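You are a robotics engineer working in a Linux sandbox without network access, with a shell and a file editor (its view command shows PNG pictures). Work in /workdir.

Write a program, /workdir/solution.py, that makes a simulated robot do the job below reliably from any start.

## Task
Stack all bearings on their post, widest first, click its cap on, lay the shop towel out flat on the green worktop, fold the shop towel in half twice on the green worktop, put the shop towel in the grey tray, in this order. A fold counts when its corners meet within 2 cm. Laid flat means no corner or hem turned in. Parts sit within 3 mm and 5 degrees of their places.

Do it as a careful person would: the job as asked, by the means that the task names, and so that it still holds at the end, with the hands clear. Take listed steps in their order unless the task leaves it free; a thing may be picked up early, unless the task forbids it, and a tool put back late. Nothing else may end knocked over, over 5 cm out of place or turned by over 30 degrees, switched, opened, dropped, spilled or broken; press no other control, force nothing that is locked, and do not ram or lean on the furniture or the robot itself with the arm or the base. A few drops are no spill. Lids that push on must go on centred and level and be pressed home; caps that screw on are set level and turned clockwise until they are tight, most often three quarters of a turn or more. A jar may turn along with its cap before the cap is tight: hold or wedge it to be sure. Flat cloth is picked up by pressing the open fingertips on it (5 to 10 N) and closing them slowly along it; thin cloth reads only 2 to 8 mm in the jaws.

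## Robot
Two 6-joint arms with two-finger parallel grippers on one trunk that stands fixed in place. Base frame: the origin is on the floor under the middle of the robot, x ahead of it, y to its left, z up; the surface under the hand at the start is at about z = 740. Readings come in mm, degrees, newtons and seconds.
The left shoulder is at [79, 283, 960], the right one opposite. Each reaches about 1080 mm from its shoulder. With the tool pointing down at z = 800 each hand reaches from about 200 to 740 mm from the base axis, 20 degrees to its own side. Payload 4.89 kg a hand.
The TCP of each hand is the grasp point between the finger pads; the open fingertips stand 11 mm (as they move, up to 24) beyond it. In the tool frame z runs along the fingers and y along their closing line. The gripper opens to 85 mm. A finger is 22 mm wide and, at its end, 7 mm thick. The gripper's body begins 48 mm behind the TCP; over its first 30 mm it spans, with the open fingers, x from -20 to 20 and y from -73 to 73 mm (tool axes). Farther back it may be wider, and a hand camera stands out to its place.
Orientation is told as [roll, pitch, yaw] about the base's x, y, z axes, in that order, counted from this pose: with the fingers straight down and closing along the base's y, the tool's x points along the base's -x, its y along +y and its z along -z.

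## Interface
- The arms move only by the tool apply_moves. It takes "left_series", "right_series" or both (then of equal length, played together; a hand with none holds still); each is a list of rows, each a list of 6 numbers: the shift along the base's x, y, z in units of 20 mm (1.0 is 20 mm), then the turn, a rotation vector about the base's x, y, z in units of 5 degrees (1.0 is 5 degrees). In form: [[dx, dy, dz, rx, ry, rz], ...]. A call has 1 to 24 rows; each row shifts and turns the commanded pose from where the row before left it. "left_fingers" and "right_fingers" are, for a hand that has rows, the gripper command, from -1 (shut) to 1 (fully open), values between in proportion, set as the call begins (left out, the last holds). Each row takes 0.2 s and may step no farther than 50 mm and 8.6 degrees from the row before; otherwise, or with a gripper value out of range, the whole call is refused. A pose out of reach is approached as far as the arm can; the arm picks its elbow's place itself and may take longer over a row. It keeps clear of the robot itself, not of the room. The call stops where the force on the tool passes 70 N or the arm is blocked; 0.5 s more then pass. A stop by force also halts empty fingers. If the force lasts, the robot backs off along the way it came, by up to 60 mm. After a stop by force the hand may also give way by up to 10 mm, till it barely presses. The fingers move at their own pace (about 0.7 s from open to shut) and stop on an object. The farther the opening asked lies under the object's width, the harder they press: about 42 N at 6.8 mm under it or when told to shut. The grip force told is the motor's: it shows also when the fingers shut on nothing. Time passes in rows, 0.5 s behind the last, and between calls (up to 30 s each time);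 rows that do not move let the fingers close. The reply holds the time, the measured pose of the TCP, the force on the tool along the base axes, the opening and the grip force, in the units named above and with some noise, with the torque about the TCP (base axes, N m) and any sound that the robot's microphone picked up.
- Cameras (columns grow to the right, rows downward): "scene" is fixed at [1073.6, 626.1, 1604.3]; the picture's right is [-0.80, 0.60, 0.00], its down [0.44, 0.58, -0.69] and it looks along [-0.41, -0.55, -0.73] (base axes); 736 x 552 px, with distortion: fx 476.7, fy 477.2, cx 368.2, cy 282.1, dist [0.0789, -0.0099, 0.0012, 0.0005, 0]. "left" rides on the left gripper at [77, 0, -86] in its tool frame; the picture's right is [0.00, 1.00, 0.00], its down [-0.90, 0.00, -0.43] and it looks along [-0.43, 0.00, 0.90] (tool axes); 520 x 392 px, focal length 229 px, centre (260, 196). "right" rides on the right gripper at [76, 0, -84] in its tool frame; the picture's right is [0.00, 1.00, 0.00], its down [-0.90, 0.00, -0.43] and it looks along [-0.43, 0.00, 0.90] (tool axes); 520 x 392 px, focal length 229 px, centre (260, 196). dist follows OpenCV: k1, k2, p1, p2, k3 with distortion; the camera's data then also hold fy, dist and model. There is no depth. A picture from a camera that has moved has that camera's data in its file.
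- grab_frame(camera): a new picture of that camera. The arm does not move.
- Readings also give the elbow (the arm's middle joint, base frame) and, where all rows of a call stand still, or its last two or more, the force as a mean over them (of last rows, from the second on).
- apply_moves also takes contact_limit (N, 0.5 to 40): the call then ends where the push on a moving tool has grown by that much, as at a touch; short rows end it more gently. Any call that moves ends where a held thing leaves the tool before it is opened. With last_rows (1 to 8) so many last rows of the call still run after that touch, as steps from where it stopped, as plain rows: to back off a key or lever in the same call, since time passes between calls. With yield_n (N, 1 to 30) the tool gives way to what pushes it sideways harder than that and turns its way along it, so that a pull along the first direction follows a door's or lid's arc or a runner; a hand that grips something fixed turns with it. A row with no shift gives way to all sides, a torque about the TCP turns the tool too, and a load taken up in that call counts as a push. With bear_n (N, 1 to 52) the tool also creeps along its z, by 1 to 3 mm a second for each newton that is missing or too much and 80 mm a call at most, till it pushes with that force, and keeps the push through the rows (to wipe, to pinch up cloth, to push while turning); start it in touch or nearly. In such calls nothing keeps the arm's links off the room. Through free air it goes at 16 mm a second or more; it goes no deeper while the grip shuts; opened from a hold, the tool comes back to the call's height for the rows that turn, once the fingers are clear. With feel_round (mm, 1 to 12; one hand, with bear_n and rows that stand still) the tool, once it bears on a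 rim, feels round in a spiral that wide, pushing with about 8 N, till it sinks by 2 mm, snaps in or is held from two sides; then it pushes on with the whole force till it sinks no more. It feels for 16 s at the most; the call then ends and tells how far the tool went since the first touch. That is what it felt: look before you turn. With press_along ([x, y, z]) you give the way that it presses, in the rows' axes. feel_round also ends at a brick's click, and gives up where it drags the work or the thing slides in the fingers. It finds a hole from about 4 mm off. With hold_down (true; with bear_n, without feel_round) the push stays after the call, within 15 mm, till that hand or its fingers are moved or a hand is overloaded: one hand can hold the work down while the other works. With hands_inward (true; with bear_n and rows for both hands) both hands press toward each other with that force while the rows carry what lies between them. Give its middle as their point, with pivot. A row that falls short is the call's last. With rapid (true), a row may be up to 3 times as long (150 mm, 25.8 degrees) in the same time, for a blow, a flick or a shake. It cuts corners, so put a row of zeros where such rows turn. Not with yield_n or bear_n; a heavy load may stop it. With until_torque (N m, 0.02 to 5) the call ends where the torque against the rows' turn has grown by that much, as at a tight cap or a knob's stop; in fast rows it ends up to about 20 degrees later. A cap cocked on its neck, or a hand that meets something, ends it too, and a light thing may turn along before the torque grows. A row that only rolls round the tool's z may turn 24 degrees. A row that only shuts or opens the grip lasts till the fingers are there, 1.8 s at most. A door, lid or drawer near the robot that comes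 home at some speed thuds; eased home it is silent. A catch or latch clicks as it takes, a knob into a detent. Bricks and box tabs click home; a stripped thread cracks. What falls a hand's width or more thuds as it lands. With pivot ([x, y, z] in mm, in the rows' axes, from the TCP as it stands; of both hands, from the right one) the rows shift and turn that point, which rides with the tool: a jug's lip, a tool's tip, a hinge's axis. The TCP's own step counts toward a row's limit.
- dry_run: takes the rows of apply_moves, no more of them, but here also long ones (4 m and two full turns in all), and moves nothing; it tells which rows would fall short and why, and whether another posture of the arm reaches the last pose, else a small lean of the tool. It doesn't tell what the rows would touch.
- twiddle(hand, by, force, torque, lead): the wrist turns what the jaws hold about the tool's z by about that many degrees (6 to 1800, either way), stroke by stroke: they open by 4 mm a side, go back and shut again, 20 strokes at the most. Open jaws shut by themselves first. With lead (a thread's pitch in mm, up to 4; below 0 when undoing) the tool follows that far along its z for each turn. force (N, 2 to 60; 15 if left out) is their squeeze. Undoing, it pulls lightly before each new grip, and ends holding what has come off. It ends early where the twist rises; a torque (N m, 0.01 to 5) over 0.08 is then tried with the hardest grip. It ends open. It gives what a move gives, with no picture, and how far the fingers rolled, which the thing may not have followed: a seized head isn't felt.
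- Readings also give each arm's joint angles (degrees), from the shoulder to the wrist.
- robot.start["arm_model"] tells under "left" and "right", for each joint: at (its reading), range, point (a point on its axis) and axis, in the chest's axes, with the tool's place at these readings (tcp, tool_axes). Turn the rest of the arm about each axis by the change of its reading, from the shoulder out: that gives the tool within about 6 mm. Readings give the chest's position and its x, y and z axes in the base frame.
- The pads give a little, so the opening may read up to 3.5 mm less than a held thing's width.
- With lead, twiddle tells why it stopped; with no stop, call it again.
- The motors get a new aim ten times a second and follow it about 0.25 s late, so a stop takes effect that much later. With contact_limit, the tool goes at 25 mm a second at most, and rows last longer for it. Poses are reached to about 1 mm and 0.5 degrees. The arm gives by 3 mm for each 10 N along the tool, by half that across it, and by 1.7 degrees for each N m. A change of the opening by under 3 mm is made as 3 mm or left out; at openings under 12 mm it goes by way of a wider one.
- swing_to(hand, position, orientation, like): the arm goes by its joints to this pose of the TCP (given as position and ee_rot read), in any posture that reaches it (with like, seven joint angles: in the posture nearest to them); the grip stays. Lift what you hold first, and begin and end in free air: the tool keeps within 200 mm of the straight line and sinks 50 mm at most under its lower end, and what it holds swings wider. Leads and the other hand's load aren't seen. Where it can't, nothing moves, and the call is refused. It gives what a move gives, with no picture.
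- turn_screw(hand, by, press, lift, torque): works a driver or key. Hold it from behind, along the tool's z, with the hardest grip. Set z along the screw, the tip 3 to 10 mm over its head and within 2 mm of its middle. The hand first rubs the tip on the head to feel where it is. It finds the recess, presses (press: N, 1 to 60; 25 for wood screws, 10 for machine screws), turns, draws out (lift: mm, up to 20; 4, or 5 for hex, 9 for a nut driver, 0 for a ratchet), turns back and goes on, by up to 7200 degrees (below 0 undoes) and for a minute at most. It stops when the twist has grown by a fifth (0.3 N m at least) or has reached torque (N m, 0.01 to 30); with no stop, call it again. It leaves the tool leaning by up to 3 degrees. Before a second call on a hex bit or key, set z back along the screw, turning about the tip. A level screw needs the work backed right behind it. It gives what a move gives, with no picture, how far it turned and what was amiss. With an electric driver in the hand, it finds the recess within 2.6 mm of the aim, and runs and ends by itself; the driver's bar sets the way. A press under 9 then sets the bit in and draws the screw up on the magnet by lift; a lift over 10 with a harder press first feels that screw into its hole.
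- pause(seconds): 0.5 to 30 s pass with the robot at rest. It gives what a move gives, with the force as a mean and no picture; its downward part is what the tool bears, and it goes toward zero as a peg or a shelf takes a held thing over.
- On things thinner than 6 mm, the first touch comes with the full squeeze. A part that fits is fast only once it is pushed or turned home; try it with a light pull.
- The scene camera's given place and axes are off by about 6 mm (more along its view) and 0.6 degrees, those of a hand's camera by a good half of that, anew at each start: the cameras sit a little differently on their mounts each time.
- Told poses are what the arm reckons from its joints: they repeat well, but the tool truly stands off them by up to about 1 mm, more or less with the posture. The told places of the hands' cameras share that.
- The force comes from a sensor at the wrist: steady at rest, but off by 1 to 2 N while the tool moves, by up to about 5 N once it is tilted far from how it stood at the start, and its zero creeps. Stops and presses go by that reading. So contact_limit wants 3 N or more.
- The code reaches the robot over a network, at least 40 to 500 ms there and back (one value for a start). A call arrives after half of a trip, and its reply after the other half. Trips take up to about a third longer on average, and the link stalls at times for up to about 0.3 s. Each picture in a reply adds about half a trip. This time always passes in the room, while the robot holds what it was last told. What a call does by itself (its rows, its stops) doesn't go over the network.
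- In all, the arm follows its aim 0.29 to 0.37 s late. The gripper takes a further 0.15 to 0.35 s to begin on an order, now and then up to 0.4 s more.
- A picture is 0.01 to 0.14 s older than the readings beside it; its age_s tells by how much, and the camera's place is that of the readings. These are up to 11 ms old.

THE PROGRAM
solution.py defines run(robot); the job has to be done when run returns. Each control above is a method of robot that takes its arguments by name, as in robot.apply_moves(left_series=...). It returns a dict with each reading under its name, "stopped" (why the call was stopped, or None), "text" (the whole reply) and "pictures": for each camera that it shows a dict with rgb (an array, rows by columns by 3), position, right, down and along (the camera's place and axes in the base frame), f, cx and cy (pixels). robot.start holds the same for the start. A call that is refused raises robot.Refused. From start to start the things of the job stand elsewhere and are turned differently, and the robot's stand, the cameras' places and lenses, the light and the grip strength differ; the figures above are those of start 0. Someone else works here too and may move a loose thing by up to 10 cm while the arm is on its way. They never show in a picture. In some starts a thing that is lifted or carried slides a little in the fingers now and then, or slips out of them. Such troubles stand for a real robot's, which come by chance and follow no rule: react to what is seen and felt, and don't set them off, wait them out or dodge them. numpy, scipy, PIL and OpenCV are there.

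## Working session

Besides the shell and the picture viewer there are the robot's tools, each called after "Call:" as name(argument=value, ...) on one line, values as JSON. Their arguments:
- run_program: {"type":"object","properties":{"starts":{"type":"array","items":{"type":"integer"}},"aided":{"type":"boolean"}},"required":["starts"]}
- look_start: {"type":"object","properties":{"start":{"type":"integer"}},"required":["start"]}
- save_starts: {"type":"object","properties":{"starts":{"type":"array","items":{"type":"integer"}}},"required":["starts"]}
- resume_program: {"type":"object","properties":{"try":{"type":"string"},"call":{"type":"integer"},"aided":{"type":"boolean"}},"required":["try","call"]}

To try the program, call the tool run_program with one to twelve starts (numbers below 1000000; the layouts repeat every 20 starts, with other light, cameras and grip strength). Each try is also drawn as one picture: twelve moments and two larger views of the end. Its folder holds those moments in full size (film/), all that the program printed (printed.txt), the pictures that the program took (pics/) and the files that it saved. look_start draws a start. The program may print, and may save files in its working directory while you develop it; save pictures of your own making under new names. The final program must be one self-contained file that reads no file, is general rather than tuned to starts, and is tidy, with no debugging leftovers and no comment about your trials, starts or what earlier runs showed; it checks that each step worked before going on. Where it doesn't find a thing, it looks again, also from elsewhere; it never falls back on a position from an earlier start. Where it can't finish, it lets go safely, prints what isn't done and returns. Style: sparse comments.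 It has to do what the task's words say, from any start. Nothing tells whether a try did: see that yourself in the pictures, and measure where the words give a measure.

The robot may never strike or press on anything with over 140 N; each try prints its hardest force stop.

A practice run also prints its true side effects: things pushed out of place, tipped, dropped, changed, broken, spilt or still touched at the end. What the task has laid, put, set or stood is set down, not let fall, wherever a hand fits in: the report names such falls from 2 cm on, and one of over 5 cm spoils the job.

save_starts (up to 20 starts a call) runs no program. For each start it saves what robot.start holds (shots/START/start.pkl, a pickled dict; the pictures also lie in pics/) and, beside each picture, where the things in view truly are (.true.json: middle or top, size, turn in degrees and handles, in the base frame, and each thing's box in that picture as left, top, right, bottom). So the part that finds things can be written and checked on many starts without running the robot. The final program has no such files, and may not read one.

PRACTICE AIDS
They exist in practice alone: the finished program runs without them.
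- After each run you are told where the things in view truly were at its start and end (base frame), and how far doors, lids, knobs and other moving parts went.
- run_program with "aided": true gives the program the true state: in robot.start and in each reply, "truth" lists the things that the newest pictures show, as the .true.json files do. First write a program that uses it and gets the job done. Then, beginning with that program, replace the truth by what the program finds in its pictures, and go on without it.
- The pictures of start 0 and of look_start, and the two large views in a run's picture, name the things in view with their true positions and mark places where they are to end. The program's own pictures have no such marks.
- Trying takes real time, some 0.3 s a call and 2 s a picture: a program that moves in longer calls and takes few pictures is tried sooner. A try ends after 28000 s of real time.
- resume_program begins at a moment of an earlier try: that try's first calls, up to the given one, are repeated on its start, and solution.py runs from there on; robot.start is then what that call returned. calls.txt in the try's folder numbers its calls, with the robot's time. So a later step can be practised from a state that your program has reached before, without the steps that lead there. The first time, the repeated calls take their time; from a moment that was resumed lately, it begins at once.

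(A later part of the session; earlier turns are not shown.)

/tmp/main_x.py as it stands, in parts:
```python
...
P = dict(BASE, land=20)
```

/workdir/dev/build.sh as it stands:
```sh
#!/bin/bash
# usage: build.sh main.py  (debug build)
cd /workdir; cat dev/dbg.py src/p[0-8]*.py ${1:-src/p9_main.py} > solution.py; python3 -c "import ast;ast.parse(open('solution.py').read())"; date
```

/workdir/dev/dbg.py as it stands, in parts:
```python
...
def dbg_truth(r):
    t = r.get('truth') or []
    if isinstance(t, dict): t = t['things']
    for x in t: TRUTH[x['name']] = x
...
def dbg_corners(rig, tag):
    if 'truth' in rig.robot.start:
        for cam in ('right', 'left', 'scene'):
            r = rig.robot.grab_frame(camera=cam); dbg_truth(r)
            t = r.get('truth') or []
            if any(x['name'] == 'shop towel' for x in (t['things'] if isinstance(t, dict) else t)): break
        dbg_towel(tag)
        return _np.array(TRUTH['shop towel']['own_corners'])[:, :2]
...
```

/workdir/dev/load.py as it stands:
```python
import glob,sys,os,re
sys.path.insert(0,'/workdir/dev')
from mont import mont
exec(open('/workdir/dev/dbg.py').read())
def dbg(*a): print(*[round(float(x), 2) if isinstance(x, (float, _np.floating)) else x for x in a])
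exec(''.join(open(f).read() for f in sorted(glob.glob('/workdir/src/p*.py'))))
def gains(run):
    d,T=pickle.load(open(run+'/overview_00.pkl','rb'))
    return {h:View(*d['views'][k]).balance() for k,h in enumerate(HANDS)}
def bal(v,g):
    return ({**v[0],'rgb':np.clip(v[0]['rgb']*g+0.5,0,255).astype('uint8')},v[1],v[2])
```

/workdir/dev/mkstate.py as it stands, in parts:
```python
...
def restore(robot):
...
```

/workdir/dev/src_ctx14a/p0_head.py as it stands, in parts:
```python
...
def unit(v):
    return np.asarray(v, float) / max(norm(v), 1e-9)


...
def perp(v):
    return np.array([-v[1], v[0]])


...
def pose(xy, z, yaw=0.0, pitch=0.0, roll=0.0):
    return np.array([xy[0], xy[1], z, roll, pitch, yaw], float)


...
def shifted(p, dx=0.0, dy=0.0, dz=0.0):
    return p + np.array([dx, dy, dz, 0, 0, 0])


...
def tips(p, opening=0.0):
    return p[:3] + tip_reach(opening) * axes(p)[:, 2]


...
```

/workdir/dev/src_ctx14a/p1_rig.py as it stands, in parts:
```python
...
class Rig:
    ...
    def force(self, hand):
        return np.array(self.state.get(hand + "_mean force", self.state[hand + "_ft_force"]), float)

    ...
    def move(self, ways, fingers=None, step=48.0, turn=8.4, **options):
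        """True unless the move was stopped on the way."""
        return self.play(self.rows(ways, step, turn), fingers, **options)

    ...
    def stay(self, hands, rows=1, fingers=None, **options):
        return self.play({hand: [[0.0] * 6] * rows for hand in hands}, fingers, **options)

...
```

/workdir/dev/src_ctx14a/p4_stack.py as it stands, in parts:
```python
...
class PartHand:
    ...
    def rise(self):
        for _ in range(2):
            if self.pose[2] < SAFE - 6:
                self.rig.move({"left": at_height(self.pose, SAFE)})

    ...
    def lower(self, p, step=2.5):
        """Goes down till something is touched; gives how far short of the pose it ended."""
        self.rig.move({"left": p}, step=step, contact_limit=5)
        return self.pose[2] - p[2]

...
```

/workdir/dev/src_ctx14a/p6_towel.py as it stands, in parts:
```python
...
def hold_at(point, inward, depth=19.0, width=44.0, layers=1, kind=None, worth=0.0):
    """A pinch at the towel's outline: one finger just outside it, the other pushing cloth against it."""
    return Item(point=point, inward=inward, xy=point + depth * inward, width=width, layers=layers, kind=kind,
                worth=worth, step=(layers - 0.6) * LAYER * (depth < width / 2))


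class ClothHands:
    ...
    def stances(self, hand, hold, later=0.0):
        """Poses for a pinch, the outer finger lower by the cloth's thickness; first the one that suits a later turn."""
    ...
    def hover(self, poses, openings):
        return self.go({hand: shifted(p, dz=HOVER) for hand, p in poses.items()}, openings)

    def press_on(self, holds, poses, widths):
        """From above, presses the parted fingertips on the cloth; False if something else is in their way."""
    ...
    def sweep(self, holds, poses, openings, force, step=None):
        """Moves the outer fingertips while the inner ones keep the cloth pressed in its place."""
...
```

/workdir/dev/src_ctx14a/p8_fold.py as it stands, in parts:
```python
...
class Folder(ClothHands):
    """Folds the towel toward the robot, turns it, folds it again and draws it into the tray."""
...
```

```bash
cd /workdir && awk '/^survey 5/{f=1} f{print} /^survey 6/{f=0}' runs/036_start77/log.txt | cut -c1-230 | sed 's/      mv //; s/contact_limit/cl/'; echo; awk '/^survey 3/{f=1} f{print} /^survey 4/{f=0}' runs/036_start83/log.txt | cut -c1-230 | sed 's/      mv //; s/contact_limit/cl/'; sed -n '/^class Bench/,$p' src/p2_view.py
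```

```text
survey 5 222.0 0.97 0.97 [380. 393. 399. 394.] [0.  9.1 4.6 7. ] [ 626.6 -173.8] -2.01 0.71
224.7 7   |l [ 430.3  470.6 1050.2    0.3    0.2    0. ] F[ 0.1 -0.6 -0.1] o85.0/0 |r [ 429.7 -519.3 1049.6    0.6   -0.3    0. ] F[ 0.  -0.2  0.2] o85.0/0 
iron (array([832.4,  18.7]), 5) (array([ 818.4, -379.6]), 7)
227.5 9 {'l': 14, 'r': 14}  |l [784.7 -29.9 913.    5.1   0.5 -44.2] F[ 0.1 -0.5 -0.2] o13.7/0 |r [ 780.4 -324.7  913.5   -5.9    0.2   34.9] F[ 0.7 -1.2  0.4] o14.4/0 
229.0 4 {'l': 14, 'r': 14}  |l [785.3 -29.8 792.9   5.6  -0.2 -44.1] F[0.1 0.1 0.4] o13.7/0 |r [ 780.2 -325.1  792.5   -5.7    0.    34.9] F[ 0.2 -0.4  0.8] o14.4/0 
230.7 3  {'cl': 14} |l [785.7 -30.  770.3   5.6  -0.2 -44.1] F[-0.2  0.2  0.1] o13.7/0 |r [ 779.  -323.8  769.6   -5.2    0.1   35.4] F[ 0.4 -0.2  0.4] o14.4/0 
232.6 6  {'bear_n': 8} |l [785.8 -29.7 766.3   5.5  -0.2 -44.2] F[-1.8  0.1  6.2] o13.7/0 |r [ 779.4 -324.1  766.9   -5.1    0.    35.4] F[-1.6 -0.2  6.9] o14.4/1 
234.0 3 {'l': 24, 'r': 24} {'bear_n': 6} |l [789.9 -26.3 766.    3.5  -0.1 -44.1] F[-1.1 -1.3  5.8] o24.2/1 |r [ 782.4 -328.2  766.6   -3.9   -0.1   34.8] F[-1.4  1.6  6.7] o25.0/1 
235.3 3 {'l': 34, 'r': 34} {'bear_n': 6} |l [793.2 -21.5 765.3   2.7   0.1 -43.9] F[-0.5 -2.2  5.7] o34.7/1 |r [ 786.  -333.4  765.7   -2.7   -0.2   35.3] F[-0.1  1.1  4.7] o34.3/2 
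237.6 3 {'l': 44, 'r': 44} {'bear_n': 6} |l [796.2 -18.  764.2   2.1   0.1 -44. ] F[-1.  -1.1  6.2] o42.9/2 |r [ 789.4 -337.7  764.3   -2.     0.2   35. ] F[-0.9  0.2  4.1] o44.9/1 
239.0 3 {'l': 54, 'r': 54} {'bear_n': 6} |l [800.5 -14.6 762.2   2.    0.1 -44.1] F[-1.1 -0.7  3.5] o54.2/2 |r [ 791.7 -341.7  762.6   -1.6    0.    35. ] F[-0.5  1.9  6.4] o54.2/3 
240.3 3 {'l': 64, 'r': 64} {'bear_n': 6} |l [804.5 -10.3 759.7   1.6  -0.1 -44.1] F[-1.1 -1.   3.8] o65.1/2 |r [ 794.3 -346.5  760.4   -1.8    0.3   35. ] F[-0.5  1.4  5.5] o65.1/2 
241.6 1 {'l': 64, 'r': 64} {'bear_n': 6} |l [804.9  -9.8 758.9  -0.3  -0.2 -44. ] F[-0.4  0.2  5. ] o65.1/2 |r [ 795.3 -347.6  759.3    0.3   -0.3   35.5] F[-0.4  0.   3.7] o64.7/1 
   TRUE patted [[830, 13, 740], [442, -3, 745], [421, -364, 741], [818, -372, 740]] 0.98 766.0
243.5 5   |l [804.1  -9.8 906.3  -0.5  -0.1 -44.1] F[ 0.   0.1 -0.3] o64.4/0 |r [ 795.6 -347.2  907.8    0.4   -0.3   35.5] F[-0.4 -0.1  0. ] o64.4/0 
   TRUE ironed [[830, 13, 741], [442, -3, 745], [421, -364, 741], [818, -373, 741]] 0.98 766.0
iron (array([439.8,  16.2]), 9)
246.2 9   |l [ 429.1  469.9 1050.6   -0.4   -0.4    0.1] F[0.2 0.  0. ] o64.4/0 
249.5 7 {'r': 14}  |r [490.6 -28.6 913.8   5.7   0.1  49. ] F[ 0.1  0.  -0.1] o14.4/0 
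251.9 4 {'r': 14}  |r [491.3 -27.2 791.9   5.3  -0.1  49. ] F[-0.3 -0.2  0. ] o14.4/0 
253.6 3  {'cl': 14} |r [490.5 -28.  770.2   5.3   0.   49.5] F[0.1 0.3 0.5] o14.4/0 
255.5 6  {'bear_n': 8} |r [490.8 -27.9 766.5   5.1   0.   49.5] F[-0.9 -0.7  6.7] o14.4/0 
256.8 3 {'r': 24} {'bear_n': 6} |r [486.9 -24.6 766.4   4.   -0.1  49.1] F[ 0.8 -1.6  5.3] o25.0/1 
258.2 3 {'r': 34} {'bear_n': 6} |r [482.6 -20.6 765.7   2.5   0.1  49. ] F[ 1.2 -1.1  4.2] o33.5/0 
260.4 3 {'r': 44} {'bear_n': 6} |r [478.4 -17.1 764.3   2.4   0.3  49. ] F[ 1.  -1.1  3.3] o43.7/0 
261.7 3 {'r': 54} {'bear_n': 6} |r [475.2 -14.5 762.5   1.8  -0.3  49.4] F[ 1.5 -1.9  5.8] o55.0/0 
263.1 3 {'r': 64} {'bear_n': 6} |r [470.1 -11.1 760.7   1.5   0.1  49.4] F[ 1.7 -3.   4.6] o64.4/1 
264.3 1 {'r': 64} {'bear_n': 6} |r [469.3 -10.  760.   -0.4   0.2  49.1] F[ 0.8 -1.7  3.1] o64.4/0 
   TRUE patted [[807, 36, 741], [430, 2, 741], [407, -345, 741], [803, -354, 741]] 0.97 757.0
266.2 5   |r [469.3  -9.5 909.   -0.5   0.2  49. ] F[0.4 0.1 0. ] o64.0/0 
   TRUE ironed [[804, 38, 741], [419, 12, 741], [404, -343, 741], [800, -350, 741]] 0.96 763.0
268.1 4 {'l': 85, 'r': 85}  |l [ 430.5  470.4 1049.8   -0.1    0.    -0. ] F[-0.1 -0.1 -0.2] o85.0/0 |r [ 555.2 -178.1 1089.9    0.1    7.6   -0. ] F[-0.2 -0.3  0.3] o85.0/0 
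269.6 3 {'l': 85, 'r': 85}  |l [ 429.5  470.9 1050.    -0.1   -0.1    0. ] F[ 0.2  0.1 -0.5] o85.0/0 |r [ 760.3 -178.5 1069.8    0.     5.5    0.1] F[ 0.3  0.5 -0.1] o85.0/0 
   tray [ 455.2 -546.3  103.7] 21.35 [ 455.8 -548. ] 21.62 [ 455.8 -548. ] 21.62 False
   TRUE survey [[804, 38, 741], [419, 12, 741], [404, -343, 741], [800, -350, 741]] 0.96 763.0
survey 6 269.6 0.96 0.97 [388. 396. 399. 394.] [ 1.4 13.7  7.9  6.3] [ 606.6 -154.7] -0.69 -17.43

survey 3 133.2 0.97 0.97 [398. 398. 393. 398.] [12.4  4.7 16.7  6.7] [ 633.2 -239.7] 1.07 4.97
136.7 7   |l [ 430.2  471.6 1050.6   -0.2    0.    -0.2] F[ 0.6  0.  -0.6] o84.8/0 |r [ 431.4 -519.6 1049.6    0.1    0.4   -0.1] F[-0.3  0.3 -0.4] o85.1/0 
iron (array([830.7, -38.9]), 17) (array([ 836.4, -431.8]), 7)
140.4 10 {'l': 14, 'r': 14}  |l [783.2 -87.5 913.1   5.9   0.  -44.8] F[-0.3 -0.2 -0.7] o14.0/0 |r [ 783.  -387.9  914.5   -5.4   -0.2   50.3] F[-0.4  0.3 -0.7] o14.0/0 
142.7 4 {'l': 14, 'r': 14}  |l [782.8 -87.  792.2   5.5  -0.1 -44.8] F[0.1 0.5 0.6] o14.0/0 |r [ 784.9 -389.4  790.5   -5.7   -0.1   49.8] F[-0.2 -0.1  0.1] o14.0/0 
144.3 3  {'cl': 14} |l [783.1 -86.6 768.9   5.5   0.  -44.8] F[-0.1 -0.4 -0.3] o14.0/0 |r [ 784.8 -388.   769.3   -5.7   -0.1   50.3] F[-0.2  0.6  0. ] o14.0/0 
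146.2 6  {'bear_n': 8} |l [783.8 -86.4 766.9   5.3  -0.2 -44.9] F[-1.9 -0.2  7. ] o14.0/1 |r [ 785.  -388.1  767.1   -5.7   -0.1   50.3] F[-1.9  0.8  6.6] o14.0/0 
147.5 3 {'l': 24, 'r': 24} {'bear_n': 6} |l [786.8 -83.  766.6   3.6   0.1 -44.9] F[-1.8 -0.2  7.2] o24.5/1 |r [ 789.4 -392.   766.4   -3.3   -0.1   50.3] F[-1.3  1.3  5.5] o24.5/2 
149.7 3 {'l': 34, 'r': 34} {'bear_n': 6} |l [791.2 -78.7 765.8   2.8   0.  -45. ] F[-1.2 -1.4  4.7] o34.7/1 |r [ 793.4 -395.4  766.    -2.6    0.1   49.9] F[-0.5  1.3  6.2] o33.1/1 
151.0 3 {'l': 44, 'r': 44} {'bear_n': 6} |l [794.3 -75.4 764.7   2.2   0.1 -44.7] F[-0.3 -1.5  4.3] o43.9/0 |r [ 796.3 -398.6  764.6   -2.5   -0.1   49.9] F[-1.   1.2  4.4] o44.8/1 
152.3 3 {'l': 54, 'r': 54} {'bear_n': 6} |l [797.9 -71.5 762.4   1.9  -0.1 -44.7] F[-1.  -2.1  4.5] o54.7/0 |r [ 800.1 -402.2  762.8   -1.8    0.2   50. ] F[-1.7  2.8  5.8] o54.4/2 
153.6 3 {'l': 64, 'r': 64} {'bear_n': 6} |l [802.2 -68.2 759.4   1.3   0.1 -45.3] F[-2.1 -2.1  4.8] o65.5/0 |r [ 805.7 -406.   760.1   -1.4    0.1   50. ] F[-1.5  1.9  5.6] o65.5/2 
154.8 1 {'l': 64, 'r': 64} {'bear_n': 6} |l [802.9 -66.8 758.9  -0.5   0.1 -44.8] F[-0.9 -2.2  5. ] o65.5/0 |r [ 805.8 -406.2  759.1    0.6   -0.2   50. ] F[-0.1  1.7  2.7] o65.2/2 
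   TRUE patted [[447, -37, 741], [827, -44, 740], [833, -422, 741], [456, -420, 762]] 0.98 762.0
156.7 5   |l [802.8 -66.1 906.8  -0.3   0.2 -44.7] F[ 0.4  0.2 -0.8] o63.5/0 |r [ 806.2 -406.6  907.7    0.5   -0.2   50.1] F[-0.3 -0.2 -0.4] o64.4/0 
   TRUE ironed [[457, -28, 741], [838, -31, 741], [849, -410, 741], [470, -407, 762]] 0.98 762.0
iron (array([ 439. , -443.3]), 12)
160.5 10   |l [ 430.   471.3 1050.7   -0.2   -0.1   -0.2] F[-0.1 -0.3 -1.4] o63.5/0 
162.7 7 {'r': 14}  |r [ 488.9 -399.2  913.6   -5.2   -0.1  -48.9] F[0.4 0.5 0.1] o13.7/0 
164.2 4 {'r': 14}  |r [ 490.8 -398.3  791.9   -5.6    0.4  -48.7] F[0.3 0.3 0.3] o13.7/0 
165.8 3  {'cl': 14} |r [ 489.9 -399.2  769.5   -5.5   -0.2  -48.7] F[-0.7  0.1 -0.2] o13.7/0 
167.7 6  {'bear_n': 8} |r [ 490.  -399.   766.8   -5.3   -0.3  -48.6] F[-0.5  1.3  6.4] o13.7/0 
169.0 3 {'r': 24} {'bear_n': 6} |r [ 486.4 -402.4  767.    -3.9    0.   -49.1] F[ 1.  -0.3  4.6] o23.6/0 
170.3 3 {'r': 34} {'bear_n': 6} |r [ 480.8 -406.8  765.9   -2.6   -0.1  -49. ] F[1.3 0.6 4.8] o34.0/1 
171.9 2 {'r': 44} {'bear_n': 6} |r [ 477.6 -409.4  764.9   -2.1    0.1  -48.9] F[-0.5  1.3  5.8] o44.5/1 
173.2 3 {'r': 54} {'bear_n': 6} |r [ 474.4 -412.4  762.8   -1.9   -0.1  -48.9] F[1.  1.1 4.3] o54.7/1 
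174.6 3 {'r': 64} {'bear_n': 6} |r [ 469.2 -416.9  760.8   -1.7    0.3  -48.8] F[0.4 1.  3.8] o64.4/1 
175.8 1 {'r': 64} {'bear_n': 6} |r [ 468.9 -417.1  759.2    0.5   -0.2  -49.2] F[-0.4  1.   2.7] o64.1/0 
   TRUE patted [[457, -28, 741], [838, -31, 741], [849, -410, 741], [465, -411, 760]] 0.99 760.0
177.6 5   |r [ 468.  -416.9  909.     0.5   -0.3  -49.2] F[ 0.4  0.1 -0.7] o64.1/0 
   TRUE ironed [[457, -28, 741], [838, -31, 741], [849, -410, 741], [463, -414, 756]] 0.99 756.0
180.2 4 {'l': 85, 'r': 85}  |l [ 429.6  469.2 1049.7   -0.2   -0.1    0.3] F[ 0.   0.  -0.9] o85.1/0 |r [ 555.7 -235.6 1089.6    0.3    8.3    0.3] F[ 0.1  0.  -0.3] o84.8/0 
181.9 3 {'l': 85, 'r': 85}  |l [ 429.9  470.2 1049.7    0.2    0.1   -0.2] F[ 0.3  0.3 -0.1] o85.1/0 |r [ 759.8 -234.9 1069.9   -0.2    5.    -0.2] F[-0.8 -0.1 -0.4] o84.8/0 
   tray [ 555.1 -616.5   71.1] 21.22 [ 555.5 -618. ] 21.26 [ 555.5 -618. ] 21.26 False
   TRUE survey [[457, -28, 741], [838, -31, 741], [849, -410, 741], [463, -414, 756]] 0.99 756.0
survey 4 181.9 0.97 0.94 [392. 398. 395. 395.] [ 5.7  2.5 20.7  5.3] [ 653.6 -215.7] -0.34 -16.72
```

```bash
cd /workdir && cat dev/rx.sh dev/mkstate.py dev/m60.py; cat dev/state_032_40.py | cut -c1-400; grep -n -B3 -A8 " 214.9 s" runs/036_start86/calls.txt; grep -n "class Bench" -A75 src/p*.py | cut -d- -f3- | cut -c1-170
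```

```text
#!/bin/bash
# usage: rx.sh STATE MAIN 'python lines'
cd /workdir; (cat dev/state_$1.py $2; echo; echo "$3") > /tmp/main_x.py; dev/build.sh /tmp/main_x.py
# usage: mkstate.py RUN  -> prints code that rebuilds rig calibration and bench without looking
exec(open('/workdir/dev/load.py').read())
import io,contextlib
R=sys.argv[1]
d,T=pickle.load(open(R+'/overview_00.pkl','rb')); g=gains(R)
with contextlib.redirect_stdout(io.StringIO()):
    views=[View(*(bal(v,g[HANDS[k%2]]) if k<2 else v)).remounted(d['mount'][HANDS[k%2]]) for k,v in enumerate(d['views'])]
    b=Bench(views)
box=lambda x:'Item(centre=np.array(%s), axes=np.array(%s), sides=np.array(%s), yaw=%s)'%(x.centre.round(2).tolist(),x.axes.round(5).tolist(),x.sides.round(1).tolist(),round(float(getattr(x,'yaw',0)),2))
print(f'''
def restore(robot):
    rig = Rig(robot)
    rig.mount = {{h: np.array(m) for h, m in {({h:m.round(3).tolist() for h,m in d['mount'].items()})}.items()}}
    rig.gain = {{h: np.array(m) for h, m in {({h:m.round(3).tolist() for h,m in g.items()})}.items()}}
    b = Bench.__new__(Bench)
    b.plan = Plan.__new__(Plan); b.plan.low = np.array([0., -1200.]); b.plan.scale = 10.0
    b.room = np.full((200, 250), 500.0)
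    b.front = {b.front}; b.worktop = {box(b.worktop)}
    b.board = {box(b.board)}
    b.tray = {box(b.tray)}
    b.post = np.array({b.post.round(1).tolist()})
    return rig, b
''')
def tru(rig, tag):
    dbg_corners(rig, tag)
    return np.array(TRUTH['shop towel']['own_corners'], float) - (0, 0, 741)

def show(rig, tag, order):
    C = tru(rig, tag)
    dbg('>> %-8s' % tag, *[C[i] - C[order[0]] * (1, 1, 0) for i in order[1:]], 'At', C[order[0]], 'top', TRUTH['shop towel']['top_z'] - 740, 'tips', *[tips(rig.pose(h)) - C[order[0]] * (1, 1, 0) - (0, 0, 741) for h in HANDS], 'o', *[rig.opening(h) for h in HANDS])

class X(Folder):
    def way(self, plan, hand, start, tilt, shares):
        yaw, target = start[5] + plan.turns[hand], plan.targets[hand]
        inset = (norm(plan.targets["left"].tip - plan.targets["right"].tip) - plan.span) / 2
        end = by_tips(target.tip + (P['flap'], inset) @ target.hems, plan.z + P['land'], yaw, roll=tilt * (direction(yaw + 90) @ target.inward))
        a, b = tips(start), tips(end)
        way = []
        for s in shares:
            point = a + s * (b - a) + np.interp(s, *P['arc']) * UP
            way.append(by_tips(point, point[2], np.interp(s, P['turn'], (start[5], end[5])), roll=np.interp(s, (0.5, 0.97), (start[3], end[3]))))
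        return way

def run(robot):
    dbg(time.time(), P); dbg_truth(robot.start)
    rig, bench = restore(robot)
    job = X(rig, bench)
    def corner(tip, sx, sy):
        hems = np.array([(sx, 0), (0, sy)], float)
        return Item(tip=np.array(tip, float), hems=hems, inward=unit(hems.sum(0)), blunt=0)
    movers = {'left': corner(MOV[0], -1, -1), 'right': corner(MOV[1], -1, 1)}
    targets = {'left': corner(TGT[0], 1, -1), 'right': corner(TGT[1], 1, 1)}
    BITE[2] = P['bite']
    plan = job.plan(movers, targets, 2)
    job.hover(plan.poses, {hand: hold.width for hand, hold in plan.holds.items()})
    show(rig, 'before', ORDER)
    if P['pinch'] == 'sweep': job.sweep_up(plan.holds, plan.poses)
    else: job.pinch(plan.holds, plan.poses, 1)
    show(rig, 'pinched', ORDER)
    V = [rig.look(h) for h in HANDS]
    starts = {hand: rig.pose(hand) for hand in HANDS}
    plan.span = norm(tips(starts["left"]) - tips(starts["right"])) + P['span']
    cuts = P.get('cuts', (0, 0.5, 0.75, 1))
    for a, b in zip(cuts, cuts[1:]):
        rig.follow({hand: job.way(plan, hand, starts[hand], P['tilt'], a + (b - a) * eased(int(P['rows'] * (b - a)) + 2)) for hand in HANDS})
        if b < 1: show(rig, str(b), ORDER)
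    show(rig, 'landed', ORDER)
    V += [rig.look(h) for h in HANDS]
    rig.stay(HANDS, 3, dict.fromkeys(HANDS, P['open']))
    show(rig, 'opened', ORDER)
    away = {hand: backed(rig.pose(hand), 35) for hand in HANDS}
    rig.move(away, step=12)
    show(rig, 'backed', ORDER)
    V += [rig.look(h) for h in HANDS]
    rig.move({hand: pose(p, TOUCH + HOVER, p[5]) for hand, p in away.items()}, WIDE_OPEN)
    show(rig, 'risen', ORDER)
    V += [rig.look(h) for h in HANDS]
    dbg_image('v', np.vstack([np.hstack([v.rgb for v in V[k::2]]) for k in (0, 1)]))
    dbg(time.time())

def restore(robot):
    rig = Rig(robot)
    rig.mount = {h: np.array(m) for h, m in {'left': [2.188, -0.641, 0.595, 0.003, 0.215, 0.164], 'right': [0.706, -1.411, 3.177, -0.196, 0.068, -0.066]}.items()}
    rig.gain = {h: np.array(m) for h, m in {'left': [1.005, 1.0, 0.996], 'right': [1.001, 0.995, 1.003]}.items()}
    b = Bench.__new__(Bench)
    b.plan = Plan.__new__(Plan); b.plan.low = np.array([0., -1200.]); b.plan.scale = 10.0
    b.room = np.full((200, 250), 500.0)
    b.front = 400.0; b.worktop = Item(centre=np.array([774.0, -209.0]), axes=np.array([[1.0, 0.0], [0.0, 1.0]]), sides=np.array([748.0, 1238.0]), yaw=0.0)
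    b.board = Item(centre=np.array([608.13, 180.05]), axes=np.array([[1.0, -0.00115], [0.00115, 1.0]]), sides=np.array([320.0, 210.0]), yaw=-0.07)
    b.tray = Item(centre=np.array([604.27, -550.24]), axes=np.array([[0.99429, 0.10667], [-0.10667, 0.99429]]), sides=np.array([271.0, 271.0]), yaw=6.12)
    b.post = np.array([524.7, 139.5, 763.0])
    return rig, b

MOV = [(823, 46), (825, -147)]; TGT = [(431, 53), (427, -148)]; ORDER = [2, 3, 0, 1]
BASE = dict(bite=36, pinch='sweep', span=3, tilt=20, rows=24, open=14, flap=24, land=10, turn=(0.05, 0.8), arc=((0, 0.1, 0.25, 0.4, 0.65, 0.8, 1), (0, 30, 55, 55, 12, 3, 0)))
143-143 210.1 s apply_moves
144-144 213.3 s apply_moves
145-145 213.4 s grab_frame
146:146 214.9 s apply_moves
147-147 215.0 s grab_frame
148-148 217.8 s apply_moves
149-149 217.9 s dry_run
150-150 218.0 s dry_run
151-151 218.2 s dry_run
152-152 218.3 s dry_run
153-153 218.4 s dry_run
154-154 221.3 s apply_moves
src/p3_parts.py:216:class Bench:
    """Where the worktop and the fixed things on it are, from an overview."""

    def __init__(self, views):
        area = (120, -1000), (1150, 700), TOP, 2.0
        self.plan = plan = Plan(views, *area)
        bare = largest(morph(np.any([greens(Plan([view], *area).rgb) for view in views], 0), cv2.MORPH_OPEN, 5))
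        if bare.sum() < 4e4:
            raise Unfinished("the green worktop is not in sight")
        cells = np.argwhere(bare)
        rows, columns = bare[bare.sum(1) > 100], bare[:, bare.sum(0) > 100]
        near = plan.place((np.percentile(columns.argmax(0), 25), np.percentile(rows.argmax(1), 25)))
        far = plan.place((cells[:, 0].max(), rows.shape[1] - np.percentile(rows[:, ::-1].argmax(1), 25)))
        self.front = near[0]
        self.worktop = Item(centre=(near + far) / 2, axes=np.eye(2), sides=far - near)
        self.places = plan.place(np.moveaxis(np.indices(bare.shape), 0, -1))
        covered = ~bare & morph(plan.seen, cv2.MORPH_ERODE, 7) & (outside(self.worktop, self.places) < -6)
        red, yellow, _ = chroma(plan.rgb, 2)
        warmth = red + yellow - np.median((red + yellow)[bare])
        towel = morph((red > 0.1) & (yellow < 0.5 * red), cv2.MORPH_OPEN, 3)
        towel = morph(largest(morph(towel, cv2.MORPH_CLOSE, 11)), cv2.MORPH_DILATE, 25)
        self.board = fit_box(views, BOARD, self.guesses(covered & ~towel & (warmth > 0.085) & (yellow > 0.05)))
        self.tray = fit_box(views, TRAY, self.guesses(covered & (abs(warmth - 0.03) < 0.05)))
        other = covered & ~towel & (outside(self.board, self.places) > 45) & (outside(self.tray, self.places) > 15)
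        self.room = 2.0 * ndimage.distance_transform_edt(~morph(other, cv2.MORPH_OPEN, 9))
        self.post = None
        self.find_post(views)

    def guesses(self, mask):
        mask = ndimage.binary_fill_holes(largest(morph(mask, cv2.MORPH_OPEN, 5)))
        if mask.sum() < 4000:
            raise Unfinished("the board or the tray is not in sight")
        steps = range(-120, 121, 20)
        return np.r_[rectangle(self.places[mask]).centre, 0] + list(itertools.product(steps, steps, range(0, 180, 9)))

    def floor(self, xy):
        return DECK if outside(self.board, xy) < 0 else TOP + TRAY.floor * (outside(self.tray, xy) < 0)

    def find_tray(self, views):
        """Notes the tray's new place and gives True, if the views show that it was moved."""
        known = np.r_[self.tray.centre, self.tray.yaw]
        steps = range(-112, 113, 16)
        near, far = (fit_box(views, TRAY, known + np.array(list(offsets)))
                     for offsets in ([(0, 0, 0)], itertools.product(steps, steps, range(-42, 43, 7))))
        found = max(near, far, key=lambda fit: fit.score)
        moved = found.score > max(0.12, box_support(views, TRAY, known[None])[0] + 0.05)
        dbg("   tray", known, box_support(views, TRAY, known[None])[0] * 100, near.centre, near.score * 100, far.centre, far.score * 100, moved)
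        if moved:
            self.tray = found
        return moved

    def find_post(self, views):
        """Notes the middle of the top of the post's foot, if the views show it."""
        guess = blue_disc(Plan(views, self.board.centre - 270, self.board.centre + 270, DECK + POST.foot, 1.5))
        post, clarity = fit_post(views, np.r_[guess, self.floor(guess) + POST.foot], 3.0)
        dbg("   post", post, clarity)
        if clarity > 0.12:
            self.post = post
        elif self.post is None:
            raise Unfinished("the post is not in sight")
        return clarity > 0.12

    def gap(self, p, opening, loose=(), post=True):
        """How far a hand at this pose keeps off the things on the worktop; loose ones are (place, radius, top)."""
        pads = [(x, way * (opening / 2 + 3.5), tip_reach(opening) - back, 4)
                for way in (1, -1) for x in (-7, 0, 7) for back in (4, 16, 30)]
        shape = np.vstack([pads, HAND_BALLS[1:]])
        middles = p[:3] + shape[:, :3] @ axes(p).T
        xy = middles[:, :2]
        if post:
            loose = [*loose, *((self.post, radius, self.post[2] + top) for radius, top in POST.outline)]
        things = [(outside(self.board, xy), DECK), (abs(outside(self.tray, xy) + 3) - 3, RIM),
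                  (self.plan.values(self.room, xy) + 0.5, TOP + 60),
                  *((np.linalg.norm(xy - place[:2], axis=1) - radius, top) for place, radius, top in loose)]
        return min((np.hypot(np.maximum(aside, 0), np.maximum(middles[:, 2] - top, 0)) - shape[:, 3]).min()
                   for aside, top in things)
```

```bash
cd /workdir && sed -n '290,316p' src/p3_parts.py; grep -n "^TRAY\|^RIM\|^DECK\|^BOARD" src/*.py; sed -n '154,175p' runs/036_start86/calls.txt; cat src/p2_view.py | sed -n '1,125p'
```

```text
        return min((np.hypot(np.maximum(aside, 0), np.maximum(middles[:, 2] - top, 0)) - shape[:, 3]).min()
                   for aside, top in things)

    def clear(self, p, opening):
        return self.gap(p, opening) > 0.5

    def clearance(self, xy):
        """How far places on the worktop lie from the things on it and from its edge."""
        return np.min([outside(self.board, xy), outside(self.tray, xy), -outside(self.worktop, xy),
                       self.plan.values(self.room, xy)], 0)

    def place_for(self, x, outline):
        """A place for an outline between board and tray, as far toward the robot's middle as a margin allows."""
        edges = np.vstack([np.linspace(a, b, 20) for a, b in zip(outline, np.roll(outline, 1, 0))])
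        places = [np.array([x, y]) for y in np.arange(self.tray.centre[1] + 170, self.board.centre[1] - 140)]
        return max(places, key=lambda place: min(self.clearance(place + edges).min(), 40) - 0.02 * abs(place[1]))


def find_bench(rig):
    """Looks the worktop over, from other places if need be."""
    for shift in (0, 50):
        try:
            return Bench(overview(rig, shift))
        except Unfinished:
            continue
    return Bench(overview(rig, -70))
src/p3_parts.py:10:BOARD = Item(sides=np.array([320.0, 210.0]), height=9)
src/p3_parts.py:11:TRAY = Item(sides=np.array([271.0, 271.0]), height=34, floor=4)
src/p3_parts.py:12:DECK = TOP + BOARD.height
src/p3_parts.py:13:RIM = TOP + TRAY.height
154 221.3 s apply_moves
155 221.5 s grab_frame
156 221.6 s grab_frame
157 221.8 s grab_frame
158 223.5 s apply_moves
159 225.2 s apply_moves
160 227.2 s apply_moves
161 229.1 s apply_moves
162 231.7 s apply_moves
163 232.9 s apply_moves
164 234.8 s apply_moves
165 236.7 s apply_moves
166 237.9 s apply_moves
167 240.0 s apply_moves
168 241.2 s apply_moves
169 241.3 s grab_frame
170 241.5 s grab_frame
171 241.7 s grab_frame
172 243.7 s apply_moves
173 243.8 s grab_frame
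174 244.0 s grab_frame
175 244.2 s grab_frame
# Edges of a finger pad in the tool frame: their ends, and the side that looks brighter.
PAD_EDGES = (((11.2, 43.95, -23), (11.2, 43.95, 8), (0, 1, 0)),
             ((11.2, 49.17, -23), (11.2, 49.17, -3), (0, -1, 0)),
             ((11.2, 45.2, -26.45), (11.2, 48.0, -26.45), (0, 0, 1)),
             ((-7, 42.5, 10.72), (7, 42.5, 10.72), (0, 0, 1)),
             ((-10.48, 42.5, -20), (-10.48, 42.5, 6), (-1, 0, 0)))
# Half of the gripper's outline in its camera's picture, from the middle column: shut and open.
GRIPPER = np.array([[(0, 350), (0, 350), (0, 208), (-32, 208), (-82, 270), (-262, 378), (-262, 400)],
                    [(0, 350), (-68, 350), (-66, 215), (-108, 215), (-160, 276), (-262, 294), (-262, 400)]])
WORKTOP_GREEN = (0.79, 1.0, 0.8)


def slope(image, pixels, normals):
    """How much an image rises over one pixel along the normals."""
    ends = [pixels + way * normals for way in (0.5, -0.5)]
    high, low = (ndimage.map_coordinates(image, [p[..., 1], p[..., 0]], order=3, mode="nearest", prefilter=False)
                 for p in ends)
    return high - low


class View:
    """A picture from a hand camera, with the geometry to go between pixels and the base frame."""

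    def __init__(self, picture, tool, opening):
        self.picture, self.tool, self.opening = picture, tool, opening
        self.rgb = np.asarray(picture["rgb"])
        self.cache = None
        self.free = np.pad(np.full(np.subtract(self.rgb.shape[:2], 2), 255, np.uint8), 1)
        half = (GRIPPER[0] + min(1.0, opening / 84) * (GRIPPER[1] - GRIPPER[0])).astype(int)
        cv2.fillPoly(self.free, [np.vstack([half, half[::-1] * (-1, 1)]) + (260, 0)], 0)
        self.focal = np.array([picture["f"], picture.get("fy", picture["f"])], float)
        self.centre = np.array([picture["cx"], picture["cy"]], float) - 0.5
        self.origin = np.array(picture["position"], float)
        self.frame = np.array([picture["right"], picture["down"], picture["along"]], float)

    def remounted(self, mount):
        """The same picture for a camera shifted (mm) and turned (degrees) in its own axes."""
        view = View(self.picture, self.tool, self.opening)
        view.origin = view.origin + mount[:3] @ view.frame
        view.frame = Rotation.from_rotvec(mount[3:], degrees=True).as_matrix().T @ view.frame
        return view

    def mount_error(self):
        """How the camera sits on its mount, from the edges of the fully open finger pads in the picture."""
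        points, along, brighter = [], [], []
        for mirror in (np.array([1, 1, 1]), np.array([1, -1, 1])):
            for a, b, normal in PAD_EDGES:
                for point in np.linspace(a, b, 7):
                    points.append(self.tool[:3] + axes(self.tool) @ (point * mirror))
                    along.append(axes(self.tool) @ (unit(np.subtract(b, a)) * mirror))
                    brighter.append(axes(self.tool) @ (normal * mirror))
        points = np.array(points)
        pixels = self.project(points)
        normals = np.array([unit(perp(t)) for t in self.project(points + along) - pixels])
        normals *= np.sign(((self.project(points + brighter) - pixels) * normals).sum(1))[:, None]
        grey = cv2.GaussianBlur(self.rgb.astype(np.float32).mean(-1), (0, 0), 0.7)
        shifts = np.array(list(itertools.product(range(-20, 21), repeat=2)))
        for finger in np.split(np.arange(len(points)), 2):
            fits = np.clip(slope(grey, pixels[finger] + shifts[:, None], normals[finger]), -8, 8).sum(1)
            pixels[finger] += shifts[fits.argmax()]
        mount = np.zeros(6)
        for reach in (2.5, 1.5, 1.5):
            steps = np.arange(-reach, reach + 0.01, 0.05)
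            profile = slope(grey, pixels[:, None] + steps[:, None] * normals[:, None], normals[:, None])
            peak = profile.argmax(1)
            clear = (peak > 0) & (peak < len(steps) - 1) & (profile.max(1) > 2.5)
            seen = pixels + steps[peak][:, None] * normals

            def misfit(m):
                off = ((self.remounted(m).project(points) - seen) * normals).sum(1)
                return np.r_[off[clear] / 0.4, m / (2.5, 2.5, 4.5, 0.22, 0.22, 0.22)]

            mount = least_squares(misfit, mount, loss="soft_l1").x
            pixels = self.remounted(mount).project(points)
        return mount * (clear.mean() > 0.75)

    def balance(self):
        """Gains of red, green and blue that give the worktop its usual colour."""
        green = greens(self.rgb) & (self.free > 0)
        if green.mean() < 0.03:
            return np.ones(3)
        gain = np.array(WORKTOP_GREEN) / np.median(self.rgb[green], 0)
        return gain / gain.mean()

    def project(self, points):
        local = (np.asarray(points, float) - self.origin) @ self.frame.T
        return self.centre + self.focal * local[..., :2] / np.maximum(local[..., 2:], 1e-3)

    def on_plane(self, pixels, z):
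        flat = (np.asarray(pixels, float) - self.centre) / self.focal
        rays = np.concatenate([flat, np.ones_like(flat[..., :1])], -1) @ self.frame
        return self.origin + rays * ((z - self.origin[2]) / np.minimum(rays[..., 2:], -1e-3))

    def hide(self, point, radius):
        """Leaves a held thing out of the picture."""
        size = radius * self.focal[0] / norm(point - self.origin)
        cv2.circle(self.free, [int(v) for v in self.project(point)], int(size), 0, -1)
        self.cache = None

    def tones(self):
        """Smoothed logarithms of the colours; not a number where the gripper is in the way."""
        if self.cache is None:
            self.cache = np.log(cv2.GaussianBlur(self.rgb.astype(np.float32), (0, 0), 0.6) + 30)
            self.cache[self.free == 0] = np.nan
        return self.cache

    def sample(self, points, image=None, mode=cv2.INTER_LINEAR):
        pixels = np.clip(self.project(points), -9, 2000).astype(np.float32)
        return cv2.remap(self.rgb if image is None else image, pixels[..., 0], pixels[..., 1], mode, None, cv2.BORDER_REPLICATE)


class Plan:
    """A top view of a level plane, put together from views; rows run along x, columns along y."""

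    def __init__(self, views, low, high, z, scale=1.0):
        self.low, self.scale = np.array(low, float), scale
        grid = np.meshgrid(*(np.arange(a, b, scale) for a, b in zip(low, high)), indexing="ij")
        points = np.stack([*grid, np.full(grid[0].shape, float(z))], -1).astype(np.float32)
        total = np.zeros(points.shape, np.float32)
        weight = np.zeros(points.shape[:2], np.float32)
        for view in views:
            fade = np.clip(cv2.distanceTransform(view.free, cv2.DIST_L2, 3) / 12, 0, 1)
            near = (300 / np.linalg.norm(points - view.origin, axis=-1)) ** 24
            share = (view.sample(points, fade) ** 3 * near).astype(np.float32)
            total += share[..., None] * view.sample(points, mode=cv2.INTER_CUBIC)
```

```bash
cd /workdir && python dev/mkstate.py runs/036_start86 > dev/state_036_86.py && cat > dev/m61.py <<'EOF'
def wrench(rig, hand):
    return np.r_[rig.force(hand), rig.state[hand + "_wrist_torque"]]

def lever(rig, hand, zero):
    w = wrench(rig, hand) - zero
    p = rig.pose(hand)
    t = 1000 * w[3:] - np.cross(tips(p, rig.opening(hand)) - p[:3], w[:3])
    return np.array([-t[1], t[0]]) / max(w[2], 1.0), w

def corner(tip, sx, sy):
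    hems = np.array([(sx, 0), (0, sy)], float)
    return Item(tip=np.array(tip, float), hems=hems, inward=unit(hems.sum(0)), blunt=0)

def note(rig, hand, hold, zero, tag):
    d, w = lever(rig, hand, zero)
    p = rig.pose(hand)
    with np.printoptions(precision=2):
        dbg('>>', tag, 'lever', d @ hold.inward, d @ perp(hold.inward), 'w', w, 'rot', p[3:], 'z', tips(p, rig.opening(hand))[2], 'o', rig.opening(hand))

def run(robot):
    dbg(time.time(), P); dbg_truth(robot.start)
    rig, bench = restore(robot)
    job = Folder(rig, bench)
    hand = 'left'
    for name, tip, layers, steps in P['tests']:
        c = corner(tip, -1, -1)
        hold = hold_at(c.tip, c.inward, 17, 42, layers)
        hold.step = steps[0]
        p = [q for q in job.stances(hand, hold, 90) if abs(q[5] + 45) < 30][0]
        job.hover({hand: p}, {hand: 42})
        rig.move({hand: shifted(p, dz=20)})
        zero = wrench(rig, hand); dbg('zero', zero * 100)
        rig.stay([hand], 2); dbg('zero', wrench(rig, hand) * 100)
        rig.stay([hand], 2); dbg('zero', wrench(rig, hand) * 100); zero = wrench(rig, hand)
        job.press_on({hand: hold}, {hand: p}, {hand: 42})
        note(rig, hand, hold, zero, 'pressed')
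        for step in steps:
            job.sweep({hand: hold}, {hand: p}, {hand: 42}, 8, step=step) if step > 0 else job.sweep({hand: hold}, {hand: p}, {hand: 42}, 8, step=step)
            note(rig, hand, hold, zero, f'{name} step {step}')
            rig.stay([hand], 3, bear_n=8)
            note(rig, hand, hold, zero, f'{name}      again')
        if name == 'cloth':
            hold.step = steps[-1]
            for opening in (35, 28, 20, 13, 0):
                job.sweep({hand: hold}, {hand: p}, {hand: opening}, 8)
                note(rig, hand, hold, zero, f'open {opening}')
                dbg_corners(rig, 'swept')
            rig.move({hand: shifted(rig.pose(hand), dz=14)}, {hand: 0}, step=8)
            dbg_corners(rig, 'pinched')
            rig.move({hand: shifted(rig.pose(hand), -40, 0, 45)}, step=12)
            dbg_corners(rig, 'lifted')
        else:
            job.rise([hand])
    dbg(time.time())
EOF
dev/rx.sh 036_86 dev/m61.py "P = dict(tests=[('bare', (830, 70), 0, (0, -1, -0.5, 0.5, 1, 0)), ('cloth', (819.6, -14.6), 2, (1.96, 1.4, 2.5, 3.5, 3.0))])"
```

```text
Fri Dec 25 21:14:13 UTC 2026
```

Call:
resume_program(try="036_start86", call=154, aided=true)

```text
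start 86: the program ran to its end; ended at 283 s after 52 calls; force stops 0; side effects: shop towel is still touched; picture: runs/037_start86/film.png
truly, at the start (base frame, mm): white-sealed bearing middle [611.0, 190.0, 755.0], turned -114.0 degrees; black-sealed bearing middle [462.0, 78.0, 756.0], turned -46.0 degrees; blue-sealed bearing middle [492.0, 192.0, 756.0], turned -90.0 degrees; red-sealed bearing middle [570.0, 30.0, 755.0], turned -85.0 degrees; green-sealed bearing middle [381.0, 216.0, 754.0], turned -147.0 degrees; orange-sealed bearing middle [586.0, 120.0, 754.0], turned -90.0 degrees; brown-sealed bearing middle [538.0, 99.0, 753.0], turned 41.0 degrees; keeper cap middle [310.0, 213.0, 758.0], turned -73.0 degrees; shop towel middle [472.0, -182.0, 759.0], its own corners [[443.0, -185.0, 741.0], [399.0, -282.0, 743.0], [558.0, -237.0, 741.0], [525.0, -34.0, 741.0]], 27% lying open; green worktop top [647.0, -260.0, 740.0], turned -90.0 degrees; grey tray top [465.0, -617.0, 744.0], turned -104.0 degrees; red scrap tray middle [728.0, 580.0, 757.0], turned -90.0 degrees; new copper coil middle [608.0, 610.0, 759.0], turned -90.0 degrees; bearing post middle [373.0, 90.0, 804.0], turned -90.0 degrees; bearing board middle [458.0, 130.0, 744.0], turned -90.0 degrees; rotor housing middle [668.0, 800.0, 833.0], turned -90.0 degrees
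truly, at the end (base frame, mm): white-sealed bearing middle [611.0, 190.0, 755.0], turned -114.0 degrees; black-sealed bearing middle [462.0, 78.0, 756.0], turned -46.0 degrees; blue-sealed bearing middle [492.0, 192.0, 756.0], turned -90.0 degrees; red-sealed bearing middle [570.0, 30.0, 755.0], turned -85.0 degrees; orange-sealed bearing middle [586.0, 120.0, 754.0], turned -90.0 degrees; brown-sealed bearing middle [538.0, 99.0, 753.0], turned 41.0 degrees; shop towel middle [621.0, -114.0, 744.0], its own corners [[428.0, -20.0, 744.0], [426.0, -20.0, 741.0], [817.0, -31.0, 743.0], [752.0, -42.0, 796.0]], 50% lying open; green worktop top [647.0, -260.0, 740.0], turned -90.0 degrees; grey tray top [465.0, -617.0, 744.0], turned -104.0 degrees; bearing board middle [458.0, 130.0, 744.0], turned -90.0 degrees; bearing post middle [373.0, 90.0, 804.0], turned -90.0 degrees; blue t-shirt middle [745.0, -622.0, 784.0], its own corners (two of the hem, then the upper outer ends) [[651.0, -630.0, 743.0], [755.0, -604.0, 742.0], [664.0, -748.0, 752.0], [676.0, -563.0, 741.0]], the middle of its top edge [854.0, -654.0, 744.0], 12% lying open
```

```bash
cd /workdir; grep -v "^      mv" runs/037_start86/log.txt | cut -c1-200
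```

```text
1798234060.15 {'tests': [('bare', (830, 70), 0, (0, -1, -0.5, 0.5, 1, 0)), ('cloth', (819.6, -14.6), 2, (1.96, 1.4, 2.5, 3.5, 3.0))]}
zero [-10.  30.  40.  -6.  -3.   1.]
zero [-36.  40.  90.  -6.  -2.   2.]
zero [-37.  43.  89.  -2.  -2.   1.]
>> pressed lever 12.52 4.45 w [-0.88  1.55  5.38 -0.03  0.05 -0.02] rot [  0.1  -0.1 -45. ] z 740.11 o 42.0
>> bare step 0 lever 23.74 5.72 w [ 2.17  0.57  5.41 -0.1   0.02 -0.01] rot [  0.2  -0.2 -45. ] z 740.11 o 42.0
>> bare      again lever 19.86 -3.61 w [ 2.19  0.71  6.6  -0.06  0.06 -0.01] rot [  0.2  -0.2 -45. ] z 740.11 o 42.0
>> bare step -1 lever 35.16 6.89 w [ 0.67 -0.13  6.31 -0.19  0.11 -0.02] rot [  0.5  -0.2 -44.9] z 740.11 o 42.0
>> bare      again lever 28.38 2.33 w [ 0.62 -0.59  6.79 -0.16  0.11  0.  ] rot [  0.5  -0.2 -44.9] z 740.17 o 42.4
>> bare step -0.5 lever 27.49 -2.47 w [ 0.97 -1.53  7.21 -0.16  0.13  0.02] rot [  0.7   0.1 -44.9] z 740.27 o 42.4
>> bare      again lever 35.1 9.22 w [ 0.91 -1.19  7.19 -0.25  0.11  0.  ] rot [  0.8   0.1 -44.9] z 740.27 o 42.4
>> bare step 0.5 lever 3.11 16.2 w [ 0.87 -0.43  6.61 -0.1  -0.08  0.06] rot [ -0.2   0.1 -45.3] z 740.21 o 42.0
>> bare      again lever -2.98 12.34 w [ 0.85 -0.72  6.61 -0.06 -0.09  0.05] rot [ -0.2   0.1 -45.3] z 740.21 o 42.0
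>> bare step 1 lever -27.84 13.24 w [ 0.67  0.17  8.51  0.09 -0.26 -0.06] rot [ -0.8   0.1 -44.9] z 740.27 o 42.4
>> bare      again lever -29.61 15.52 w [ 1.52 -1.03  7.46  0.05 -0.27 -0.05] rot [ -0.8   0.1 -44.9] z 740.27 o 42.4
>> bare step 0 lever -26.17 -2.96 w [ 1.87 -2.03  6.61  0.09 -0.15 -0.05] rot [ -0.3  -0.2 -45. ] z 740.31 o 42.0
>> bare      again lever -28.39 -3.04 w [ 2.15 -2.72  6.82  0.09 -0.17 -0.1 ] rot [ -0.3  -0.2 -45.1] z 740.41 o 42.0
zero [-50.  70.  80. -10.  -8.   1.]
zero [-72.  37.  89.  -2. -13.   0.]
zero [-75.  39.  85.  -3. -16.   0.]
>> pressed lever 42.17 -19.49 w [-0.84  0.62  5.01 -0.07  0.24 -0.03] rot [ -2.3  -0.2 -45.2] z 741.49 o 42.4
>> cloth step 1.96 lever 33.53 -13.26 w [-1.15  0.61  7.55 -0.1   0.28 -0.02] rot [ -2.4  -0.2 -45.2] z 741.53 o 42.0
>> cloth      again lever 32.38 -7.21 w [-1.27  0.47  7.06 -0.12  0.23 -0.03] rot [ -2.3  -0.2 -45.2] z 741.53 o 42.0
>> cloth step 1.4 lever 39.69 0.64 w [-1.55  1.41  8.35 -0.21  0.27 -0.05] rot [ -1.8   0.4 -44.7] z 741.48 o 42.4
>> cloth      again lever 38.26 1.99 w [-1.04  0.74  7.51 -0.2   0.22 -0.04] rot [ -1.7   0.4 -44.7] z 741.48 o 42.4
>> cloth step 2.5 lever 29.33 -20.49 w [-1.25 -0.99  5.35 -0.06  0.22  0.  ] rot [ -2.8  -0.3 -45.2] z 741.44 o 42.0
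>> cloth      again lever 18.57 -16.11 w [-1.84 -0.09  7.1  -0.02  0.22  0.  ] rot [ -2.7  -0.2 -45.2] z 741.44 o 42.0
>> cloth step 3.5 lever -27.76 -16.31 w [ 0.95 -2.09  6.85  0.16 -0.07  0.01] rot [ -3.6  -0.1 -44.8] z 741.86 o 42.0
>> cloth      again lever -24.77 -14.16 w [ 1.15 -1.78  6.79  0.14 -0.07  0.  ] rot [ -3.7  -0.2 -44.9] z 741.86 o 42.0
>> cloth step 3.0 lever -13.97 -2.56 w [ 0.95 -0.39  8.25  0.08 -0.08  0.01] rot [ -3.4   0.  -44.9] z 741.75 o 42.0
>> cloth      again lever -8.41 -0.94 w [ 0.88 -1.34  7.04  0.01 -0.05 -0.02] rot [ -3.5   0.  -44.9] z 741.75 o 42.0
>> open 35 lever -5.23 6.61 w [ 4.05  3.31  7.85  0.06 -0.15  0.02] rot [ -3.9   0.1 -44.8] z 741.79 o 35.6
   TRUE swept [[428, -20, 744], [426, -20, 741], [822, -26, 741], [815, -18, 741]] 0.51 756.0
>> open 28 lever -4.06 -12.41 w [ 3.95  1.91  7.35  0.12 -0.04 -0.01] rot [ -4.8  -0.2 -45.1] z 741.88 o 28.4
   TRUE swept [[428, -20, 744], [426, -20, 741], [818, -29, 741], [811, -22, 741]] 0.51 757.0
>> open 20 lever 5.32 -11.09 w [3.45 2.71 6.85 0.08 0.01 0.03] rot [ -6.5   0.1 -44.9] z 742.06 o 18.8
   TRUE swept [[428, -20, 744], [426, -20, 741], [812, -36, 741], [804, -30, 741]] 0.51 756.0
>> open 13 lever 21.62 -12.83 w [ 1.77  1.54  6.85 -0.02  0.14  0.03] rot [ -7.4   0.3 -45. ] z 741.71 o 9.6
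   TRUE swept [[428, -20, 744], [426, -20, 741], [805, -43, 741], [799, -35, 741]] 0.5 756.0
>> open 0 lever 17.11 -10.5 w [ 2.65  1.71  8.95 -0.02  0.13  0.02] rot [ -7.1  -0.1 -45.2] z 742.09 o 2.4
   TRUE swept [[428, -20, 744], [426, -20, 741], [801, -47, 741], [794, -41, 741]] 0.5 756.0
   TRUE pinched [[428, -20, 744], [426, -20, 741], [817, -31, 743], [792, -42, 751]] 0.51 764.0
   TRUE lifted [[428, -20, 744], [426, -20, 741], [817, -31, 743], [752, -42, 796]] 0.5 809.0
1798234245.83
```

```bash
cd /workdir && python - <<'EOF'
s = open('dev/m61.py').read()
i = s.index('def run(robot):')
s = s[:i] + '''def run(robot):
    dbg(time.time(), P); dbg_truth(robot.start)
    rig, bench = restore(robot)
    job = Folder(rig, bench)
    hand = 'left'
    c = corner(P.get('tip', (819.6, -14.6)), -1, -1)
    width = P['bite'] + 4
    hold = hold_at(c.tip, c.inward, P['bite'] / 2 - 2, width, 2)
    hold.step = P['step']
    p = [q for q in job.stances(hand, hold, 90) if abs(q[5] + 45) < 30][0]
    rig.move({hand: shifted(p, dz=20)}, {hand: width})
    rig.stay([hand], 2); zero = wrench(rig, hand)
    job.press_on({hand: hold}, {hand: p}, {hand: width})
    note(rig, hand, hold, zero, 'pressed')
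    if P['force'] != 8:
        rig.stay([hand], 4, bear_n=P['force']); note(rig, hand, hold, zero, 'pressed')
    for k, opening in enumerate((*np.linspace(width, 13, int(width / 8))[1:], 0)):
        job.sweep({hand: hold}, {hand: p}, {hand: opening}, P['force'], step=P['steps'][k] if 'steps' in P else None)
        note(rig, hand, hold, zero, f'open {opening}')
        dbg_corners(rig, 'swept')
    rig.move({hand: shifted(rig.pose(hand), dz=14)}, {hand: 0}, step=8)
    dbg_corners(rig, 'pinched')
    rig.move({hand: shifted(rig.pose(hand), -40, 0, 45)}, step=12)
    dbg_corners(rig, 'lifted'); dbg(tips(rig.pose(hand)), rig.opening(hand))
    dbg(time.time())
'''
open('dev/m62.py', 'w').write(s)
EOF
dev/rx.sh 036_86 dev/m62.py "P = dict(bite=50, step=2.7, force=8)"
```

```text
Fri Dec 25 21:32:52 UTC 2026
```

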